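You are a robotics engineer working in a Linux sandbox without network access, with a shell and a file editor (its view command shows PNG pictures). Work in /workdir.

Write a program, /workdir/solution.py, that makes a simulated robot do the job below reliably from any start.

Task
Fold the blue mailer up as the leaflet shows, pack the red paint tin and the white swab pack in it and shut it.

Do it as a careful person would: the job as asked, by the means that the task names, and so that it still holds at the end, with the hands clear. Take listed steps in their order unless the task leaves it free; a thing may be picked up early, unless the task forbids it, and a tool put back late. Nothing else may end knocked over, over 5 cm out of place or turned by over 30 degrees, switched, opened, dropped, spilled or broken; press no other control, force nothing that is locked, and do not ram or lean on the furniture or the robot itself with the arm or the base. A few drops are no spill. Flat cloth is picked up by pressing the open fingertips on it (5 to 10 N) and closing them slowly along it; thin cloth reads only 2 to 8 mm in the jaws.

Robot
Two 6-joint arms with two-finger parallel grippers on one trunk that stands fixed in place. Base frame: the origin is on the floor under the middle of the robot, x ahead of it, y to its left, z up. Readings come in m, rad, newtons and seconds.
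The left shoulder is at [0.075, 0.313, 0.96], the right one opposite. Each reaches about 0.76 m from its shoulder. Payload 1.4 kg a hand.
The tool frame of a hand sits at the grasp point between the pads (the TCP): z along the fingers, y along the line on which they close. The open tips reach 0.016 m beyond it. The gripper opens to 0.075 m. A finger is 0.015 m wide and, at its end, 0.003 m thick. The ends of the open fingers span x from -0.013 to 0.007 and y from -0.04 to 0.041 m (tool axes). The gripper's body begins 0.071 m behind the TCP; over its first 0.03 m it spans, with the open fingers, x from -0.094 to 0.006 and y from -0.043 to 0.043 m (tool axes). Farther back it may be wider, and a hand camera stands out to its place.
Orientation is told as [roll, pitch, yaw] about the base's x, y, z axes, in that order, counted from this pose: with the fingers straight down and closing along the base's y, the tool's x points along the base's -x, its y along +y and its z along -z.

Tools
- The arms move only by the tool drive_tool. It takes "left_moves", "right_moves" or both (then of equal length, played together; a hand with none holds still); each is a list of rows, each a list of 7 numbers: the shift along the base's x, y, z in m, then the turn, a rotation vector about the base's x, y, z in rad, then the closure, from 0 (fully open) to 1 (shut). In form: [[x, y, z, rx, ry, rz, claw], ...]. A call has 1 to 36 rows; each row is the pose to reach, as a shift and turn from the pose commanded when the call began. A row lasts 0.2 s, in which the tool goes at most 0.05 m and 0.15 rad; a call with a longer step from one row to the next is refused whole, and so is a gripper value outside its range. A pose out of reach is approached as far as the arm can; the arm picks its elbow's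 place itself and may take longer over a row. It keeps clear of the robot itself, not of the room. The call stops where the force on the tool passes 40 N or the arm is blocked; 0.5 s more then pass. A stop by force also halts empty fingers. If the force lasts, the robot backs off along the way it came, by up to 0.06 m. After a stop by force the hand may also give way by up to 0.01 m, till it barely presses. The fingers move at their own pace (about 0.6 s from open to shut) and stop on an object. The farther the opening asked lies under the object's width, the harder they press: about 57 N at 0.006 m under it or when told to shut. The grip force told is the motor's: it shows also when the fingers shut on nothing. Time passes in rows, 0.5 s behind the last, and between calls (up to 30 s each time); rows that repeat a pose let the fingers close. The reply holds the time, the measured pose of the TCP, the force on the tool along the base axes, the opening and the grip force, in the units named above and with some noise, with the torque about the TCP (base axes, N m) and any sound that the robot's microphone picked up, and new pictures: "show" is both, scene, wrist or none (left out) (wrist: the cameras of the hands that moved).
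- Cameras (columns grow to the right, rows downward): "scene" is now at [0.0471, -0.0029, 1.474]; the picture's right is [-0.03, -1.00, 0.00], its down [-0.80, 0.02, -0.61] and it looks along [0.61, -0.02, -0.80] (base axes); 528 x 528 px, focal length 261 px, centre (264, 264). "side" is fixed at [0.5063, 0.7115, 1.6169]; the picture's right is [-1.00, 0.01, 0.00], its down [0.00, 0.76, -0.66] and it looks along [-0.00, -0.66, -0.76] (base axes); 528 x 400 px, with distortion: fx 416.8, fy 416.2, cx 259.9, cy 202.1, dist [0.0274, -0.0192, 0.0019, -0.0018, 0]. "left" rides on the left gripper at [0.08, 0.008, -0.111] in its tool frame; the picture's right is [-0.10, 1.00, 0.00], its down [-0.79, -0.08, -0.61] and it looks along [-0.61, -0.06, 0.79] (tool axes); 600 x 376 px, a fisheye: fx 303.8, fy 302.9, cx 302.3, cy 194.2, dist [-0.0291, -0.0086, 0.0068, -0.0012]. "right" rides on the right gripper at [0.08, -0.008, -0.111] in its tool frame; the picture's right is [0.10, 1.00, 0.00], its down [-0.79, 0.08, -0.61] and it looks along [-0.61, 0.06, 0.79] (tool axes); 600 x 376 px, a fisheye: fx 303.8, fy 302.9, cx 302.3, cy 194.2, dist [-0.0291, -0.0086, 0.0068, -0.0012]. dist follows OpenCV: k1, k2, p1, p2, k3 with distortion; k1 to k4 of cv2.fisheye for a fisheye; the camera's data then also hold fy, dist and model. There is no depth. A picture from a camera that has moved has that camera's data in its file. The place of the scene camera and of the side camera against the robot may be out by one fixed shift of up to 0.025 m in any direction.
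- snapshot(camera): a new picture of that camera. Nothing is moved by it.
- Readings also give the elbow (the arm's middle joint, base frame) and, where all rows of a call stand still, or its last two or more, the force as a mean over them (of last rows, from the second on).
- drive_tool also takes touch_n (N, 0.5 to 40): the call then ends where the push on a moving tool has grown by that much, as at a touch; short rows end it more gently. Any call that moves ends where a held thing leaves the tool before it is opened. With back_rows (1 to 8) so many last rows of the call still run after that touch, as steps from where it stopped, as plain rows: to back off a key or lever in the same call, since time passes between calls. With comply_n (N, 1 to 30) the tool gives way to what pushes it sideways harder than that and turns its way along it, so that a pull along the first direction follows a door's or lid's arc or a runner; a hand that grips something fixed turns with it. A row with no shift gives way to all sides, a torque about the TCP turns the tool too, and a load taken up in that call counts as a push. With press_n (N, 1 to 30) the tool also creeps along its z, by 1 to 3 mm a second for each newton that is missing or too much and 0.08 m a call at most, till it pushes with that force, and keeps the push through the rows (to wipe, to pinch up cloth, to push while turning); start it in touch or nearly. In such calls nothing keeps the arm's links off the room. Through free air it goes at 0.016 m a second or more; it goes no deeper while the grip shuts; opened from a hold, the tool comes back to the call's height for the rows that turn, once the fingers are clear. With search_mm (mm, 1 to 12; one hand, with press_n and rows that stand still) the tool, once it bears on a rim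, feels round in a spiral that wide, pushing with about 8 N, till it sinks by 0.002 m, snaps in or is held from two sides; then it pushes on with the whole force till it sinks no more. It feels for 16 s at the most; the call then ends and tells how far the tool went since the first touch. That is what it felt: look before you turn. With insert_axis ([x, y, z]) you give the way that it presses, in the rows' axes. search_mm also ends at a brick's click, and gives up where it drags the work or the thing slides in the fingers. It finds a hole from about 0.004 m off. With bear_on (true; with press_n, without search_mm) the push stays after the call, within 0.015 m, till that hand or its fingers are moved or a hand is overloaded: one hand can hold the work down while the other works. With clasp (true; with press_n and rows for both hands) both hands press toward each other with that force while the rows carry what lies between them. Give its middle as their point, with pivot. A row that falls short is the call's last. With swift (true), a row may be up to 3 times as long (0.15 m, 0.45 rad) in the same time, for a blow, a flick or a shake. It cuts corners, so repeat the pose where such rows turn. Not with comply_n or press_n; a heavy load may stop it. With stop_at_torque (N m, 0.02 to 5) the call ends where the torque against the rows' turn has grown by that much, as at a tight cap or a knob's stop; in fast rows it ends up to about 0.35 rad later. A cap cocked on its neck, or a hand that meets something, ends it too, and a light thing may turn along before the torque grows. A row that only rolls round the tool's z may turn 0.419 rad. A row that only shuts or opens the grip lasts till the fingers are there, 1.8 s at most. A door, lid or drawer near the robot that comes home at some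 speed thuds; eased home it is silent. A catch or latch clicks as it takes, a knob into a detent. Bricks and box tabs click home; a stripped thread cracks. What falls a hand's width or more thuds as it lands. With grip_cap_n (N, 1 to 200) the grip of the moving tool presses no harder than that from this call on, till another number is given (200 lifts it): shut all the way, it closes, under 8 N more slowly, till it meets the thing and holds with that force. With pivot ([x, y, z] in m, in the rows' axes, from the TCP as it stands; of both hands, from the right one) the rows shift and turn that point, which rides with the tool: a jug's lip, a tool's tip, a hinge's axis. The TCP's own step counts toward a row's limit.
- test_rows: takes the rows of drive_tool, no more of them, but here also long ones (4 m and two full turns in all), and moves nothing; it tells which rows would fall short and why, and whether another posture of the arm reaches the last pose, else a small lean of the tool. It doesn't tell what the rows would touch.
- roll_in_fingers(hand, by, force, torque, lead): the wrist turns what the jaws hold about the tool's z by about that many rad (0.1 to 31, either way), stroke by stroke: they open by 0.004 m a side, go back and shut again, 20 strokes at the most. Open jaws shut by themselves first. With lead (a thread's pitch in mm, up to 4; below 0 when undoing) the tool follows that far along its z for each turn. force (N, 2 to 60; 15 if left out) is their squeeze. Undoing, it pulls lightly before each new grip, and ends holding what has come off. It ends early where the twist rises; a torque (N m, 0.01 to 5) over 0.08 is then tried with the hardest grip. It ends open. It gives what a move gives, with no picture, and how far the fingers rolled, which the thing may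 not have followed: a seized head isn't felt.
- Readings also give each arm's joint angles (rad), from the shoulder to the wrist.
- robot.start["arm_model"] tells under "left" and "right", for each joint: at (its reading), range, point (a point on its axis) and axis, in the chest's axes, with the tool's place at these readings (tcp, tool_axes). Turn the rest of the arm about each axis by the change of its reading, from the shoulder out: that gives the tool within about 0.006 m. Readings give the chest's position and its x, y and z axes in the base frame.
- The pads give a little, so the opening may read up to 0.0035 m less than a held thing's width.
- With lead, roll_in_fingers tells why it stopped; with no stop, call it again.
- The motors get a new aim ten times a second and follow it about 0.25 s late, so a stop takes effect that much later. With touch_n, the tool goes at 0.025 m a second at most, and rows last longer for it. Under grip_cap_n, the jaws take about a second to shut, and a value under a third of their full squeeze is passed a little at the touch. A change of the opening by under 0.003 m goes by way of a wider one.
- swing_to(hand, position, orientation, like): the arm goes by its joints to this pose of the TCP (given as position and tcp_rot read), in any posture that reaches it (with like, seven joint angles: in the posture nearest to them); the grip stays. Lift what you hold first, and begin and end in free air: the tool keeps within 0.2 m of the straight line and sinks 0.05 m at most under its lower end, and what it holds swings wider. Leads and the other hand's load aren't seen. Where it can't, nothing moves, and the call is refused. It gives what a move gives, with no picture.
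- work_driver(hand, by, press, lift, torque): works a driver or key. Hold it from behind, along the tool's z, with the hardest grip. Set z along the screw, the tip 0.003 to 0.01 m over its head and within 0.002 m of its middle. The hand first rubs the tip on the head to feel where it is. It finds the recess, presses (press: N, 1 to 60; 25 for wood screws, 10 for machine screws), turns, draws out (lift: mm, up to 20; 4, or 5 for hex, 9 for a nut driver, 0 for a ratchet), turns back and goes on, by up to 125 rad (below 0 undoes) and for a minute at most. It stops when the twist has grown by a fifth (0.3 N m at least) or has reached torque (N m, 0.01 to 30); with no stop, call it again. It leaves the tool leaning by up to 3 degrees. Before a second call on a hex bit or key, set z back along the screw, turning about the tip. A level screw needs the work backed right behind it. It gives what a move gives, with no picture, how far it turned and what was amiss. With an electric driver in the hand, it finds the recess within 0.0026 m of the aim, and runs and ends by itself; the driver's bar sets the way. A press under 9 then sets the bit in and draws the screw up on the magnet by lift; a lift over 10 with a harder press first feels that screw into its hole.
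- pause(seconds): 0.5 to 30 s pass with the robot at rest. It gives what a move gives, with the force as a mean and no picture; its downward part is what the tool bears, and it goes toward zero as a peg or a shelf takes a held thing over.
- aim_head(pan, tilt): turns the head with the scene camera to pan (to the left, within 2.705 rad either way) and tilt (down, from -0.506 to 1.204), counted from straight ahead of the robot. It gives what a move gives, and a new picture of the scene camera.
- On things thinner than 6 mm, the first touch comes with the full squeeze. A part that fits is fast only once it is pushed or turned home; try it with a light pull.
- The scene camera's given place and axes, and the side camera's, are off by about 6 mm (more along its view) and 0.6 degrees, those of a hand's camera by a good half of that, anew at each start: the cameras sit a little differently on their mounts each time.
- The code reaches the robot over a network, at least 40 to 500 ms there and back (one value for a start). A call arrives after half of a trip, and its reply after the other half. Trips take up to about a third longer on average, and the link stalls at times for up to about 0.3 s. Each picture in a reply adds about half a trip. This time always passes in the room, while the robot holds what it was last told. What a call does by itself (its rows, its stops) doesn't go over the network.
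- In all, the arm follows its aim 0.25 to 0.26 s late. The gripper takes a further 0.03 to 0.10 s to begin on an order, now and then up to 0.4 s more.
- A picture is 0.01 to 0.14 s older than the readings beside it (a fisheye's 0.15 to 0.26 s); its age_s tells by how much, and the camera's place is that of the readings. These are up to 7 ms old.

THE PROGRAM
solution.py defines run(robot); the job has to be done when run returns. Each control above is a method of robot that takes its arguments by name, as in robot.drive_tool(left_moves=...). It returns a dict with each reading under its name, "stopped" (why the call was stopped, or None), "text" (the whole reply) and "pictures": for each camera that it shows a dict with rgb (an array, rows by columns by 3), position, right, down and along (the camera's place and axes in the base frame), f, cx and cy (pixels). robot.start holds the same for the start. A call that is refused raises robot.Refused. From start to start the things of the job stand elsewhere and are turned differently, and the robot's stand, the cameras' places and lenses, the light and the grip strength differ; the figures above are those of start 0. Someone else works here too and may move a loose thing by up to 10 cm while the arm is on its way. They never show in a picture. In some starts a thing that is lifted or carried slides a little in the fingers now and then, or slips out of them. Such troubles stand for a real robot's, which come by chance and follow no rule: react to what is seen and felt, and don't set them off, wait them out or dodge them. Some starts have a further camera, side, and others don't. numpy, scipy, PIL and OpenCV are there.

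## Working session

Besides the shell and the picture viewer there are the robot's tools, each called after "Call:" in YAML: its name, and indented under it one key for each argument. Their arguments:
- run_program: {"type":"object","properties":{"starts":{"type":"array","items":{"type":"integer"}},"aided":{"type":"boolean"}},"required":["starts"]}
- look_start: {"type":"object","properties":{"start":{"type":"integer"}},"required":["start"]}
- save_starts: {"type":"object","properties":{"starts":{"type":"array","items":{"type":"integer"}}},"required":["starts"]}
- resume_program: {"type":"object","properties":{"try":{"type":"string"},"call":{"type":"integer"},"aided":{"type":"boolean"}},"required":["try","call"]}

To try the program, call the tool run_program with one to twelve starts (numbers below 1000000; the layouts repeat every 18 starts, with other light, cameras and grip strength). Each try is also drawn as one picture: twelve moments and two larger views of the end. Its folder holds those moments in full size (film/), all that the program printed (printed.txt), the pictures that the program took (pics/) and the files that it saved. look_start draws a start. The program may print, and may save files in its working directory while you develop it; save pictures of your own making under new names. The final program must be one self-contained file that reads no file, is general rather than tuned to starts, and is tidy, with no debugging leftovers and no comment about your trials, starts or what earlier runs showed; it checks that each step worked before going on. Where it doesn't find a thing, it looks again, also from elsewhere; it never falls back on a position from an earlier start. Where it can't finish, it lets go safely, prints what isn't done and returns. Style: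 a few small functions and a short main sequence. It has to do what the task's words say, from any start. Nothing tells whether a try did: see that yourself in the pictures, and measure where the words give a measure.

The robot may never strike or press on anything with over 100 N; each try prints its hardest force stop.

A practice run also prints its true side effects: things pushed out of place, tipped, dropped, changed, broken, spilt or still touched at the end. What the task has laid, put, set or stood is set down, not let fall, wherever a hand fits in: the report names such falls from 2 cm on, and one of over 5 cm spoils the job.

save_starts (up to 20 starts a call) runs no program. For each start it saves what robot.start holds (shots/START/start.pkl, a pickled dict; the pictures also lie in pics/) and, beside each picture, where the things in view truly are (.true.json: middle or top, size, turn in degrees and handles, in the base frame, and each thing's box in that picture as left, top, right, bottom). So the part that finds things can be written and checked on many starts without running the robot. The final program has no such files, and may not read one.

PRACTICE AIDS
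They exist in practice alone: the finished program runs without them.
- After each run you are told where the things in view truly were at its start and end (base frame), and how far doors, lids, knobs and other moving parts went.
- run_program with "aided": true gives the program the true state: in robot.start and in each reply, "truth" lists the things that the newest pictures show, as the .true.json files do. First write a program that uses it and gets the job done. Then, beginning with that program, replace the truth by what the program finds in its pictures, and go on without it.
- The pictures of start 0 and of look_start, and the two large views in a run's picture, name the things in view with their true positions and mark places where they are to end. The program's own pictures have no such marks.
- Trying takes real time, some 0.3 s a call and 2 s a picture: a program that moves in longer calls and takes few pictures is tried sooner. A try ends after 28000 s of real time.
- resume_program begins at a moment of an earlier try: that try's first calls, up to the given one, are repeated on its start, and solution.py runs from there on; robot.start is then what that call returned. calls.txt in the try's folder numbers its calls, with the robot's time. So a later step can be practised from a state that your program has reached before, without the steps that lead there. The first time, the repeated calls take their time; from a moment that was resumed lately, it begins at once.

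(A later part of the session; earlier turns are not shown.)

```bash
cd /workdir; for s in 8 14; do stat -c '%y %n' runs/073_start$s/look*.pkl runs/073_start$s/out.txt | cut -c12-19,36- | sed 's/runs.073_start//; s/.pkl//' | tr '\n' ';'; echo; done; nproc; uptime; ps aux --sort=-%cpu | head -5 | cut -c1-200; ls runs/073_start8/pics | wc -l; cat /sys/fs/cgroup/cpu.max 2>/dev/null
```

```text
19:58:33 8/look0004.3_1;19:58:55 8/look0009.6_2;19:59:14 8/look0015.3_3;19:59:28 8/look0018.6_4;20:01:50 8/look0057.3_5;20:02:53 8/look0070.0_6;20:03:50 8/look0083.8_7;20:07:29 8/look0130.8_8;20:08:16 8/look0144.5_9;20:09:26 8/look0158.1_10;20:12:07 8/look0186.0_11;20:13:27 8/look0199.0_12;20:16:18 8/look0227.4_13;20:23:18 8/out.txt;
19:58:40 14/look0006.0_1;19:59:02 14/look0011.5_2;19:59:23 14/look0018.2_3;19:59:39 14/look0022.4_4;20:02:47 14/look0076.2_5;20:04:06 14/look0093.3_6;20:05:10 14/look0109.7_7;20:06:14 14/look0126.4_8;20:09:44 14/look0178.0_9;20:10:28 14/look0193.0_10;20:11:15 14/look0208.6_11;20:12:55 14/look0239.5_12;20:13:42 14/look0254.5_13;20:15:22 14/look0286.1_14;20:18:28 14/out.txt;
2
 20:27:07 up 13:03,  0 users,  load average: 0.01, 0.02, 0.04
USER       PID %CPU %MEM    VSZ   RSS TTY      STAT START   TIME COMMAND
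root      8049  0.4  0.0      0     0 ?        I    17:16   0:54 [kdamond.0]
root         1  0.2  0.3  66284 13784 ?        S<Ll 07:23   2:02 /process_api --firecracker-init --addr 0.0.0.0:2024 --max-ws-buffer-size 32768 --block-local-connections --log-vsock-port 5002 --contro
root      9757  0.0  0.0      0     0 ?        I    19:41   0:00 [kworker/0:1-virtio_vsock]
124
```

```bash
cd /workdir; wc -l dev/*.py; ls runs | tail -5
```

```text
     9 dev/build.py
     7 dev/build0.py
    42 dev/cal.py
    41 dev/cal2.py
    22 dev/cal3.py
    22 dev/cal4.py
    24 dev/cam.py
   623 dev/core.py
    88 dev/devx.py
    78 dev/dry.py
    20 dev/e1.py
    24 dev/e10.py
    15 dev/e11.py
    19 dev/e12.py
     7 dev/e13.py
    27 dev/e14.py
    22 dev/e15.py
    25 dev/e16.py
    39 dev/e17.py
     9 dev/e18.py
    11 dev/e19.py
    12 dev/e2.py
    12 dev/e20.py
    12 dev/e21.py
    15 dev/e22.py
     8 dev/e23.py
    10 dev/e24.py
     5 dev/e25.py
    13 dev/e26.py
     5 dev/e27.py
    17 dev/e28.py
    12 dev/e29.py
    14 dev/e3.py
     4 dev/e30.py
    17 dev/e4.py
    10 dev/e5.py
    11 dev/e6.py
     5 dev/e7.py
    18 dev/e8.py
    16 dev/e9.py
    49 dev/fit0.py
    17 dev/fric.py
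    33 dev/kin.py
   146 dev/lib0.py
   106 dev/main.py
    23 dev/mon.py
    12 dev/ov.py
    72 dev/post.py
   660 dev/steps.py
    16 dev/stiff.py
    18 dev/t1.py
     8 dev/t2.py
     7 dev/t3.py
  2557 total
070_start10
071_start10
072_start10
073_start14
073_start8
```

```bash
cd /workdir; cat dev/core.py
```

```text
import re

import cv2
import numpy as np
from scipy.ndimage import map_coordinates
from scipy.spatial.transform import Rotation

HANDS = ('left', 'right')
SIDE = {'left': -1, 'right': 1}
DOWN = np.diag([-1.0, 1.0, -1.0])
UP = np.array([0.0, 0.0, 1.0])
TIP = (0, 0, 16)
OPEN = 75.0
APEX_X, APEX_Y = 5.0, 2.0


class Trouble(Exception):
    """A step of the job could not be done."""


# ---------------------------------------------------------------- geometry

def cross(a, b):
    a, b = np.asarray(a, float), np.asarray(b, float)
    return a[..., [1, 2, 0]] * b[..., [2, 0, 1]] - a[..., [2, 0, 1]] * b[..., [1, 2, 0]]


def turn(degrees):
    """Rotation matrix of a rotation vector given in degrees."""
    return cv2.Rodrigues(np.radians(np.array(degrees, float)))[0]


def turn_of(matrix):
    return np.degrees(Rotation.from_matrix(matrix).as_rotvec())


def tool(yaw=0, pitch=0, tilt=0):
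    """Hand orientation in the mailer's frame. At zero the fingers point down and close along u,
    with the camera in front. pitch swings the fingertips toward +v, tilt toward +u."""
    return turn([0, -tilt, 0]) @ turn([pitch, 0, 0]) @ turn([0, 0, 90 + yaw]) @ DOWN


class Way:
    """A point of a path: the point `at` of the tool goes to `place` and presses there with `force`."""

    def __init__(self, place, hand, gap=0, force=(0, 0, 0), at=TIP):
        self.place, self.force, self.at = (np.array(vector, float) for vector in (place, force, at))
        self.hand, self.gap = hand, gap

    def but(self, **changes):
        return Way(**{**vars(self), **changes})

    def moved(self, *shift, **changes):
        return self.but(place=self.place + shift, **changes)


# ---------------------------------------------------------------- arms

class Arm:
    """Kinematics of one arm, with a model of its soft, sticky and slightly bent joints."""
    JOINTS = [0, 1, 3, 4, 5, 6]
    STIFFNESS = np.radians([65, 65, 65, 15, 10, 10])        # N m per degree
    FRICTION = np.array([0.22, 0.68, 0.5, 0.45, 0.5, 0.42])  # degrees of lag
    FLEX = np.array([0.08, 0.09, 0.04, 0.3, 0.2, 0.2])      # degrees per N m, not in the readings

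    def __init__(self, name, start):
        model, chest = start['arm_model'][name], np.array(start['chest position']) * 1000
        self.name = name
        self.zero = np.degrees(model['at'])[self.JOINTS]
        self.range = np.degrees(model['range'])[self.JOINTS]
        self.points = np.array(model['point'])[self.JOINTS] * 1000 + chest
        self.axes = np.array(model['axis'])[self.JOINTS]
        self.axes /= np.linalg.norm(self.axes, axis=1)[:, None]
        self.tcp = np.array(model['tcp']) * 1000 + chest
        self.frame = Rotation.from_matrix(np.array(model['tool_axes']).T).as_matrix()
        self.offset = np.zeros(6)
        self.gap = min(OPEN, start[name + '_width'] * 1000)
        self.read(start)
        self.relax()

    def read(self, reply):
        self.reading = np.degrees(reply[self.name + '_joint angles'])[self.JOINTS]
        self.read_pose = (np.array(reply[self.name + '_position']) * 1000,
                          Rotation.from_euler('xyz', reply[self.name + '_tcp_rot']).as_matrix() @ DOWN)
        self.width = reply[self.name + '_width'] * 1000

    def relax(self):
        """The robot has set its aim to where the hand stands."""
        self.aim, self.goal = self.read_pose, self.reading
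        self.slack, self.force, self.at = np.zeros(6), np.zeros(3), np.array(TIP, float)

    def forward(self, q):
        rot, shift, points, axes = np.eye(3), np.zeros(3), [], []
        for axis, point, angle in zip(self.axes, self.points, q - self.zero):
            points.append(rot @ point + shift)
            axes.append(rot @ axis)
            step = turn(axis * angle)
            shift, rot = shift + rot @ (point - step @ point), rot @ step
        return rot @ self.tcp + shift, rot @ self.frame, np.array(points), np.array(axes)

    def inverse(self, place, hand, q):
        """True joint angles for a pose of the TCP, and by how much it is missed.
        The elbow stays bent, because the stretched arm shakes. At a joint's limit the place counts most."""
        low, high = (self.range + [3, -3]).T + self.offset
        low[2] = 45
        free = np.ones(6, bool)
        for _ in range(40):
            p, rot, points, axes = self.forward(q)
            lever = 200 if free.all() else 40
            miss = np.r_[place - p, lever * np.radians(turn_of(hand @ rot.T))]
            jac = np.vstack([cross(axes, p - points).T, lever * axes.T]) * free
            step = np.degrees(np.linalg.solve(jac.T @ jac + 10 * np.eye(6), jac.T @ miss))
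            if np.abs(step).max() < 0.003:
                break
            blocked = ((q <= low) & (step < 0)) | ((q >= high) & (step > 0))
            free &= ~blocked
            if not blocked.any():
                q = np.clip(q + step * min(1, 20 / np.abs(step).max()), low, high)
        return q, np.linalg.norm(miss)

    def torques(self, q, force, at):
        """Joint torques that the arm's weight brings and that a force at the tool needs."""
        p, rot, points, axes = self.forward(q)
        weight = np.zeros(6)
        for mass, centre, n in ((1.0, points[1:3].mean(0), 2), (1.0, points[2:4].mean(0), 3), (0.35, points[3], 3),
                                (0.35, points[4:].mean(0), 4), (0.8, p + rot @ [-30, 0, -90], 6)):
            weight[:n] -= 9.81 * mass * cross(axes[:n], centre - points[:n])[:, 2]
        return weight / 1000, cross(axes, p + rot @ at - points) @ force / 1000

    def bent(self, q):
        """True joint angles, but for the fixed offsets."""
        weight, push = self.torques(q, self.force, self.at)
        return q + self.FLEX * (weight - push)

    def pose(self, q=None):
        """True pose of the TCP."""
        return self.forward(self.bent(self.reading if q is None else q) + self.offset)[:2]

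    def step(self, place, hand, force, at):
        """Next aim that brings the tool's point `at` truly to `place`, pressing with `force`."""
        q, miss = self.inverse(place - hand @ at, hand, self.bent(self.goal) + self.offset)
        weight, push = self.torques(q, force, at)
        goal = q - self.offset - self.FLEX * (weight - push)
        self.slack = np.clip(self.slack + (goal - self.goal) / 0.15, -1, 1)
        self.goal, self.force, self.at = goal, force, at
        aim = goal + push / self.STIFFNESS + self.FRICTION * self.slack
        return self.forward(np.clip(aim, self.range[:, 0] + 0.5, self.range[:, 1] - 0.5))[:2], miss


# ---------------------------------------------------------------- the mailer

def panels():
    """name: (parent, outward direction, distance of the crease, outline), as the blank lies flat."""
    def both(half):
        return half + [(-u, v) for u, v in half[::-1]]

    table = {
        'base': (None, None, 0, both([(98, -59), (98, 59)])),
        'front': ('base', (0, -1), 59, both([(95, -59), (95, -123), (10.5, -123), (7.5, -115.5), (0.1, -112.5)])),
        'back': ('base', (0, 1), 59, both([(95, 59), (95, 124)])),
        'lid': ('back', (0, 1), 124, both([(87, 124), (87, 239)])),
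        'tuck': ('lid', (0, 1), 239, both([(82, 239), (82, 280), (77, 291), (66, 296)]))}
    ear = [(95, 62.5), (145, 62.5), (148, 65.5), (148, 108), (124, 119.5), (95, 120.5)]
    wing = [(87, 125), (105, 131.5), (118, 143), (130, 158), (142, 177), (142, 215), (87, 231)]
    for hand, s in SIDE.items():
        for name, parent, crease, outline in (
                ('front ear', 'front', 95, [(u, -v) for u, v in ear]),
                ('back ear', 'back', 95, ear),
                ('wing', 'lid', 87, wing),
                ('outer', 'base', 98, [(98, -60), (163.3, -60), (163.3, 60), (98, 60)]),
                ('top', hand + ' outer', 163.3, [(163.3, -56.5), (170, -56.5), (170, 56.5), (163.3, 56.5)]),
                ('inner', hand + ' top', 170, [(170, -56.5), (233, -53.5), (233, 53.5), (170, 56.5)])):
            table[f'{hand} {name}'] = (parent, (s, 0), crease, [(s * u, v) for u, v in outline])
    return table


def outline_points(outline, spacing=5):
    """Points along an outline, the outward normal at each, and which of them are corners."""
    corners = np.array(outline, float)
    sense = np.sign(cv2.contourArea(corners.astype(np.float32), True))
    points, normals, is_corner = [], [], []
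    for a, b in zip(corners, np.roll(corners, -1, 0)):
        length = np.linalg.norm(b - a)
        count = max(1, round(length / spacing))
        for k in range(count):
            points.append([*(a + (b - a) * k / count), 0])
            normals.append([sense * (b - a)[1] / length, -sense * (b - a)[0] / length, 0])
            is_corner.append(k == 0)
    return np.array(points), np.array(normals), np.array(is_corner)


PANELS = panels()
CREASES = [*list(PANELS)[1:], 'base']
OUTLINES = [outline_points(panel[3]) for panel in PANELS.values()]
CORNER = np.concatenate([outline[2] for outline in OUTLINES])
CUTS = np.cumsum([len(outline[0]) for outline in OUTLINES])[:-1]


def panel_frames(angles):
    """For each panel, the rotation and shift from the flat blank to the folded mailer.
    The angle of the base tells how far the whole is tipped back on the foot of its back wall."""
    tipped, foot = turn([-angles.get('base', 0), 0, 0]), np.array([0, 59, 0])
    frames = {'base': (tipped, 1.5 * UP + foot - tipped @ foot)}
    for name in CREASES[:-1]:
        parent, (du, dv), crease, _ = PANELS[name]
        angle = angles.get(name, 0)
        rot, shift = frames[parent]
        fold, pivot = turn([dv * angle, -du * angle, 0]), crease * np.array([du, dv, 0])
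        frames[name] = rot @ fold, shift + rot @ (pivot - fold @ pivot)
    return frames


# ---------------------------------------------------------------- pictures

class Picture:
    """A camera picture, sorted into the mailer's blue, bright background and the rest."""

    def __init__(self, name, data, arm=None):
        self.name, self.data, self.arm = name, data, arm
        self.place = np.array(data['position']) * 1000
        self.axes = np.array([data['right'], data['down'], data['along']], float)
        rgb = data['rgb'].astype(np.float32)
        self.chroma = np.maximum(rgb[..., 2] - rgb[..., 0], -30)
        tint, light = (rgb[..., 2] - rgb[..., 0]) / (rgb.sum(2) + 30), rgb.sum(2)
        self.clear = np.ones(light.shape, np.uint8)
        self.dark = (tint < 0.06) & (light < 0.55 * np.percentile(light, 85))
        if arm:
            self.joints, self.width = arm.bent(arm.reading), arm.width
            self.read_pose, self.model_pose = arm.read_pose, arm.forward(arm.reading)[:2]
            self.hide_fingers()
        self.blue = ((tint > 0.09) * self.clear).astype(np.float32)
        self.ground = ((tint < 0.01) * (light > 0.4 * np.percentile(light, 80)) * self.clear).astype(np.float32)
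        self.vote = (self.blue - self.ground)[::2, ::2]

    def hide_fingers(self):
        place, hand = self.read_pose
        sections = ((16, -9, 3), (-12, -30, 9), (-37, -55, 20), (-55, -94, 28), (-80, -94, 28))
        parts = [[(x, s * (self.width / 2 + y), z) for z, back, thick in sections for x in (6, back)
                  for y in (0, thick)] for s in (-1, 1)]
        parts.append([(x, y, z) for x in (10, -94) for y in np.linspace(-58, 58, 7) for z in (-66, -105)])
        for part in parts:
            pixels = self.project(np.array(part) @ hand.T + place, self.place, self.axes)
            cv2.fillConvexPoly(self.clear, cv2.convexHull(pixels.astype(np.int32)), 0)
        self.clear = cv2.erode(self.clear, np.ones((21, 21), np.uint8))

    def fingertips(self, errors):
        """Pixels of the two fingertips, given the errors of the camera's mount."""
        place, hand = self.read_pose
        tips = np.array([(APEX_X, s * (self.width / 2 + APEX_Y), 16) for s in (-1, 1)]) @ hand.T + place
        return self.project(tips, self.place + hand @ errors[3:6], self.axes @ turn(hand @ errors[:3]).T)

    def find_fingertips(self):
        """Pixels at which the two dark fingers end."""
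        solid = cv2.morphologyEx(self.dark.astype(np.uint8), cv2.MORPH_OPEN, np.ones((3, 3), np.uint8))
        found = []
        for column, row in self.fingertips(np.zeros(6)).astype(int):
            labels = cv2.connectedComponents(solid[row - 35:row + 45, column - 40:column + 40])[1]
            rows, columns = np.nonzero(labels == np.bincount(labels[-1], minlength=2)[1:].argmax() + 1)
            top = rows <= rows.min() + 2 if len(rows) else []
            found.append((columns[top].mean() + column - 40, rows.min() + row - 35) if len(rows) else (np.nan,) * 2)
        return np.array(found)

    def camera(self, errors):
        """True place and axes of the camera, given the errors of its mount and of its arm's joints."""
        if not self.arm:
            return self.place + errors[3:6], self.axes @ turn(errors[:3]).T
        (p0, r0), (p1, r1) = self.model_pose, self.arm.forward(self.joints + errors[6:12])[:2]
        place, hand = self.read_pose
        swing = r1 @ r0.T
        return (place + p1 - p0 + swing @ (self.place - place + hand @ errors[3:6]),
                self.axes @ (swing @ turn(hand @ errors[:3])).T)

    def project(self, points, place, axes):
        data = self.data
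        x, y, z = np.moveaxis((points - place) @ axes.T, -1, 0)
        if data.get('model') == 'fisheye':
            radius = np.hypot(x, y) + 1e-9
            angle = np.arctan2(radius, z)
            scale = angle * np.polyval([*data['dist'][::-1], 1], np.minimum(angle, 1.3) ** 2) / radius
        else:
            scale = 1 / np.maximum(z, 1)
        return np.stack([data['cx'] + data['f'] * x * scale, data['cy'] + data.get('fy', data['f']) * y * scale], -1)

    def cover(self, pixels, scale=1.0):
        """Mask of the mailer's panels, whose outline points lie at these pixels."""
        mask = np.zeros(np.ceil(np.array(self.blue.shape) * scale).astype(int), np.uint8)
        for outline in np.split(np.clip(pixels * scale * 8, -3e4, 3e4).astype(np.int32), CUTS):
            cv2.fillPoly(mask, [outline], 1, shift=3)
        return mask

    def find_edges(self, pixels, normals, reach):
        """Along each normal, the distance to where blue gives way to background, and whether it does."""
        span = np.arange(-reach.max() - 4, reach.max() + 4, 0.5)
        where = pixels[:, None] + span[:, None] * normals[:, None]
        chroma, blue, ground = (map_coordinates(layer, [where[..., 1], where[..., 0]], order=1)
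                                for layer in (self.chroma, self.blue, self.ground))
        fall = (chroma[:, 6:-10] - chroma[:, 10:-6]) * (blue[:, 3:-13] > 0.5)
        fall *= (np.maximum(ground[:, 13:-3], ground[:, 16:]) > 0.5) * (np.abs(span[8:-8]) <= reach[:, None])
        best = (fall / (1 + (span[8:-8] / reach[:, None]) ** 2)).argmax(1)
        return span[8:-8][best], fall.max(1) > 5


class Belief:
    """Kalman estimate of the arms' and cameras' errors, the mailer's pose and its crease angles."""
< truncated lines 305-354 >
...s of the panels' visible faces lie in a picture."""
        place, axes = self.camera(picture, x)
        origin, frame = self.frame(x)
        eye, points = (place - origin) @ frame, []
        for (rot, shift), (flat, normals, _) in zip(panel_frames(self.angles(x)).values(), OUTLINES):
            face = 1.5 * np.clip((eye - shift) @ rot[:, 2] / 1.5, -1, 1)
            points.append((flat + outward * normals + face * UP) @ rot.T + shift)
        return picture.project(np.concatenate(points) @ frame.T + origin, place, axes)

    def overlap(self, picture, x):
        return float(picture.vote[picture.cover(self.pixels(picture, x), 0.5) > 0].sum())

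    def search(self, pictures, root, rounds=7, count=70):
        """Rough fit: the state, in units of its spread, at which the panels best cover the blue."""
        centre, width, best = np.zeros(len(root)), 1.0, (-np.inf, None)
        for _ in range(rounds):
            tries = centre + width * self.random.standard_normal((count, len(root)))
            tries[0] = centre
            scores = np.array([sum(self.overlap(p, self.mean + root @ z) for p in pictures) for z in tries])
            order = np.argsort(-scores)
            best = max(best, (scores[order[0]], tries[order[0]]), key=lambda pair: pair[0])
            centre, width = (tries[order[:5]].mean(0) + best[1]) / 2, width * 0.65
        return best[1]

    def edge_terms(self, picture, x, root, reach):
        """Misfit of the mailer's outline in a picture (pixels) and its derivative by the state."""
        pixels = self.pixels(picture, x)
        along = np.concatenate([np.roll(p, -1, 0) - p for p in np.split(pixels, CUTS)])
        normals = along[:, ::-1] * [1, -1] / (np.linalg.norm(along, axis=1)[:, None] + 1e-9)
        normals *= np.where(((self.pixels(picture, x, 1) - pixels) * normals).sum(1) < 0, -1, 1)[:, None]
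        free = 1 - picture.cover(pixels).astype(np.float32)
        use = ~CORNER & (np.linalg.norm(along, axis=1) > 0.5)
        for distance in (2.5, 5):
            use &= map_coordinates(free, (pixels + distance * normals).T[::-1], order=0) > 0
        jac = np.zeros((use.sum(), len(x)))
        if not use.any():
            return np.zeros(0), jac
        for i in np.r_[self.CAMERA[picture.name], self.SHAKE, self.TRUNK, self.POSE, self.ANGLES]:
            moved = self.pixels(picture, x + 0.01 * np.eye(len(x))[i])
            jac[:, i] = ((moved - pixels) * normals)[use].sum(1) / 0.01
        jac[:, self.BLEED[picture.name]] = -1
        jac, pixels = jac @ root, pixels - x[self.BLEED[picture.name]] * normals
        reach = np.minimum(reach, 3 + 3 * np.linalg.norm(jac, axis=1))
        misfit, found = picture.find_edges(pixels[use], normals[use], reach)
        return misfit[found], jac[found]

    def fit_mount(self, pictures):
        """Place a hand's camera by where it sees that hand's own open fingertips."""
        picture, index = pictures[0], self.CAMERA[pictures[0].name][:6]
        seen = np.nanmedian([p.find_fingertips() for p in pictures], axis=0)
        expected, jac = picture.fingertips(self.mean[index]), np.zeros((4, len(self.mean)))
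        for i, change in zip(index, np.eye(6)):
            jac[:, i] = (picture.fingertips(self.mean[index] + 0.1 * change) - expected).ravel() / 0.1
        misfit, spread = (seen - expected).ravel(), jac @ self.cov @ jac.T + 2 * np.eye(4)
        if misfit @ np.linalg.solve(spread, misfit) < 30:
            gain = self.cov @ jac.T @ np.linalg.inv(spread)
            self.mean, self.cov = self.mean + gain @ misfit, self.cov - gain @ jac @ self.cov

    def update(self, pictures, rough=False):
        """Fit the state to pictures. Returns how many outline points of each agree with it."""
        self.reset(self.SHAKE, 0, 0.15)
        values, vectors = np.linalg.eigh(self.cov)
        root = vectors * np.sqrt(np.maximum(values, 0))
        z = self.search(pictures, root) if rough else np.zeros(len(root))
        for reach in (18, 12, 8, 5, 3, 3):
            terms = [self.edge_terms(picture, self.mean + root @ z, root, reach) for picture in pictures]
            misfit, jac = (np.concatenate(part) for part in zip(*terms))
            step = np.zeros(len(z))
            for _ in range(5):
                weight = 0.3 / (1 + ((misfit - jac @ step) / max(0.8, reach / 5)) ** 2) / max(1, reach / 5) ** 2
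                normal = jac.T @ (jac * weight[:, None]) + np.eye(len(z))
                step = np.linalg.solve(normal, jac.T @ (weight * misfit) - z)
            z = z + step
        self.mean, self.cov = self.mean + root @ z, root @ np.linalg.solve(normal, root.T)
        return [int((np.abs(misfit) < 1.5).sum()) for misfit, _ in terms]


# ---------------------------------------------------------------- the robot

class Worker:
    """Moves both hands in the mailer's frame and keeps the belief up to date."""

    def __init__(self, robot):
        self.robot = robot
        self.arms = {name: Arm(name, robot.start) for name in HANDS}
        self.belief = Belief()
        self.reply, self.pictures = robot.start, []
        self.place, self.placed = (350, 0), False
        self.holder = self.pinch = None

    def frame(self):
        """Origin and axes in which paths are given: the mailer's or, until it lies there, those of its work place."""
        x = self.belief.mean.copy()
        if not self.placed:
            x[Belief.POSE[[0, 1, 3]]] = *self.place, -90
        return self.belief.frame(x)

    def tip(self, name, at=TIP):
        """Where a point of a hand truly is, in the mailer's frame."""
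        (place, hand), (origin, frame) = self.arms[name].pose(), self.frame()
        return (place + hand @ at - origin) @ frame

    def here(self, name, at=None):
        """The last path point of a hand."""
        arm, (origin, frame) = self.arms[name], self.frame()
        place, hand = arm.pose(arm.goal)
        at = arm.at if at is None else np.array(at, float)
        return Way((place + hand @ at - origin) @ frame, frame.T @ hand, arm.gap, arm.force @ frame, at)

    def leg(self, ends, speed):
        """Aims, row by row, for the hands to go straight to these path points together."""
        origin, frame = self.frame()
        starts = {name: self.here(name, end.at) for name, end in ends.items()}
        swings = {name: turn_of(end.hand @ starts[name].hand.T) for name, end in ends.items()}
        count = int(np.ceil(max(max(np.linalg.norm(end.place - starts[name].place) / speed,
                                    np.linalg.norm(swings[name]) / min(6.5, speed * 0.6),
                                    np.linalg.norm(end.force - starts[name].force) / 2.5, 0.1)
                                for name, end in ends.items())))
        rows = []
        for share in np.arange(1, count + 1) / count:
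            row = {}
            for name, end in ends.items():
                arm, start = self.arms[name], starts[name]
                place = start.place + share * (end.place - start.place)
                force = start.force + share * (end.force - start.force)
                aim, miss = arm.step(origin + frame @ place, frame @ turn(share * swings[name]) @ start.hand,
                                     frame @ force, start.at)
                self.note_miss(name, miss)
                arm.gap = start.gap + share * (end.gap - start.gap)
                row[name] = (*aim, arm.gap)
            rows.append(row)
        return rows

    def note_miss(self, name, miss):
        pass

    def move(self, speed=30, hold=0, **paths):
        """Drive the hands along paths, point by point together; speed is in mm a row."""
        options = {key: paths.pop(key) for key in list(paths) if key not in HANDS}
        rows = []
        for i in range(max(map(len, paths.values()))):
            rows += self.leg({name: path[i] for name, path in paths.items() if i < len(path)},
                             speed[min(i, len(speed) - 1)] if np.ndim(speed) else speed)
        self.play(rows + [{}] * hold, options)

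    def play(self, rows, options):
        """Send rows of aims in calls that the robot accepts. Card that gives way between the fingers
        ends a call early: then go on."""
        moving = {name for row in rows for name in row} or HANDS
        for _ in range(12):
            last, fine = {name: (*arm.aim, arm.gap) for name, arm in self.arms.items()}, []
            stay, last = last, {name: last[name] for name in moving}
            for row in rows:
                row = {**last, **row}
                swings = {name: turn_of(row[name][1] @ last[name][1].T) for name in row}
                count = int(1 + max(max(np.linalg.norm(row[name][0] - last[name][0]) / 48,
                                        np.linalg.norm(swings[name]) / 8.4) for name in row))
                for share in np.arange(1, count + 1) / count:
                    fine.append({name: (last[name][0] + share * (row[name][0] - last[name][0]),
                                        turn(share * swings[name]) @ last[name][1], row[name][2]) for name in row})
                last = row
            done = self.send(fine[:36], options)
            if done == len(fine):
                return
            rows = fine[done:]
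            if self.reply['stopped']:
                moving, rows = HANDS, [{**stay, **row} for row in rows]

    def send(self, rows, options):
        """One call of the robot; returns how many of its rows are done."""
        moves = {}
        for name in rows[0]:
            place, hand = self.arms[name].aim
            moves[name + '_moves'] = [[*map(float, (row[name][0] - place) / 1000),
                                       *map(float, np.radians(turn_of(row[name][1] @ hand.T))),
                                       float(np.clip(1 - row[name][2] / OPEN, 0, 1))] for row in rows]
        reply = self.reply = self.robot.drive_tool(**moves, **options)
        for name, arm in self.arms.items():
            arm.read(reply)
            arm.aim = arm.read_pose if reply['stopped'] else rows[-1].get(name, arm.aim)[:2]
        early = re.search(r'row (\d+).*left the tool', reply['stopped'] or '')
        if early:
            return max(0, min(int(early[1]), len(rows)) - 2)
        if reply['stopped']:
            for arm in self.arms.values():
                arm.relax()
        if reply['stopped'] or 'out of reach' in reply['text']:
            raise Trouble('a hand was stopped')
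        return len(rows)

    def settle(self):
        """With both hands in free air, take out what is left between the aims and the hands."""
        for arm in self.arms.values():
            (p0, r0), (p1, r1) = arm.forward(arm.goal)[:2], arm.forward(arm.reading)[:2]
            if np.linalg.norm(p1 - p0) > 3.5:
                arm.aim, arm.goal = (arm.aim[0] + p1 - p0, r1 @ r0.T @ arm.aim[1]), arm.reading

    def picture(self, name):
        return Picture(name, self.robot.snapshot(camera=name)['pictures'][name], self.arms.get(name))

    def look(self, *cameras, rough=False):
        """Fit the belief to new pictures; returns how many outline points agree in each."""
        self.pictures = [self.picture(name) for name in cameras]
        support = [self.belief.update([picture], rough)[0] for picture in self.pictures]
        self.recalibrate()
        return support

    def recalibrate(self):
        for name, arm in self.arms.items():
            arm.offset = self.belief.mean[Belief.CAMERA[name][6:]]


def find_blank(worker):
    """First guess at the flat blank's pose from the scene camera, then a fit to its outline."""
    belief, picture = worker.belief, worker.picture('scene')
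    count, labels, stats, _ = cv2.connectedComponentsWithStats(picture.blue.astype(np.uint8))
    if count < 2:
        return False
    rows, columns = np.nonzero(labels == 1 + stats[1:, cv2.CC_STAT_AREA].argmax())
    data = picture.data
    rays = np.c_[(columns - data['cx']) / data['f'], (rows - data['cy']) / data['f'], np.ones(len(rows))] @ picture.axes
    depths = (belief.mean[belief.POSE[2]] - picture.place[2]) / np.minimum(rays[:, 2], -0.1)
    middle = np.average(picture.place + depths[:, None] * rays, axis=0, weights=depths ** 3)
    guesses = []
    for yaw in range(-180, 180, 6):
        x = belief.mean.copy()
        x[belief.POSE[[0, 1, 3]]] = *(middle - turn(yaw * UP) @ [0, 55, 0])[:2], yaw
        guesses.append((belief.overlap(picture, x), *x[belief.POSE[[0, 1, 3]]]))
    belief.reset(belief.POSE[[0, 1, 3]], max(guesses)[1:], [30, 30, 6])
    return belief.update([picture], rough=True)[0] > 120


# ---------------------------------------------------------------- the things to pack

ITEMS = {'tin': (120, 52, 19), 'swab pack': (82, 50, 20)}


def find_item(worker, picture, item, height=0):
    """Middle (u, v) of an item that lies at this height and the direction of its length, or None."""
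    length, width, thickness = ITEMS[item]
    (origin, frame), (place, axes) = worker.frame(), worker.belief.camera(picture)
    grid = np.stack(np.meshgrid(np.arange(-700, 700, 2.0), np.arange(-300, 450, 2.0), height + thickness / 2), -1)[:, :, 0]
    points = grid @ frame.T + origin
    pixels = picture.project(points, place, axes).astype(np.float32)
    seen = cv2.remap(picture.clear, pixels, None, cv2.INTER_NEAREST) * ((points - place) @ axes[2] > 30) > 0
    rgb = cv2.remap(cv2.blur(picture.data['rgb'], (2, 2)), pixels + 0.5, None, cv2.INTER_LINEAR).astype(np.float32)
    light = rgb.sum(2) + 30
    redness, tint = (rgb[..., 0] - rgb[..., 1]) / light, (rgb[..., 2] - rgb[..., 0]) / light
    desk = seen & (tint < -0.02) & (np.hypot(grid[..., 0], 2 * grid[..., 1] - 200) < 480)
    if desk.sum() < 500:
        return None
    redness, light = redness - np.median(redness[desk]), light / np.median(light[desk])
    if item == 'tin':
        mark = body = redness > 0.11
    else:
        mark = (redness < -0.07) & (rgb[..., 1] > rgb[..., 2] + 3)
        body = mark | (tint > np.median(tint[desk]) + 0.035) & (tint < 0.05) & (light > 0.6)
    mask = cv2.morphologyEx((body & seen).astype(np.uint8), cv2.MORPH_OPEN, np.ones((3, 3), np.uint8))
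    mask = cv2.morphologyEx(mask, cv2.MORPH_CLOSE, np.ones((7, 7), np.uint8))
    best = (0.5, None)
    for contour in cv2.findContours(mask, cv2.RETR_EXTERNAL, cv2.CHAIN_APPROX_SIMPLE)[0]:
        (column, row), sides, angle = cv2.minAreaRect(contour)
        middle = grid[0, 0, :2] + [2 * column, 2 * row]
        angle += 90 * (sides[1] > sides[0])
        eye = ((place - origin) @ frame - [*middle, height]) @ turn(angle * UP)
        misfit = np.abs(np.log((2 * np.sort(sides)[::-1] + 2) / ([length, width] + thickness * np.abs(eye[:2] / eye[2])))).sum()
        inside = cv2.drawContours(np.zeros_like(mask), [contour], 0, 1, -1) > 0 if misfit < best[0] else None
        if inside is not None and mark[inside].mean() > 0.04:
            best = misfit, (*middle, angle)
    return best[1]
```

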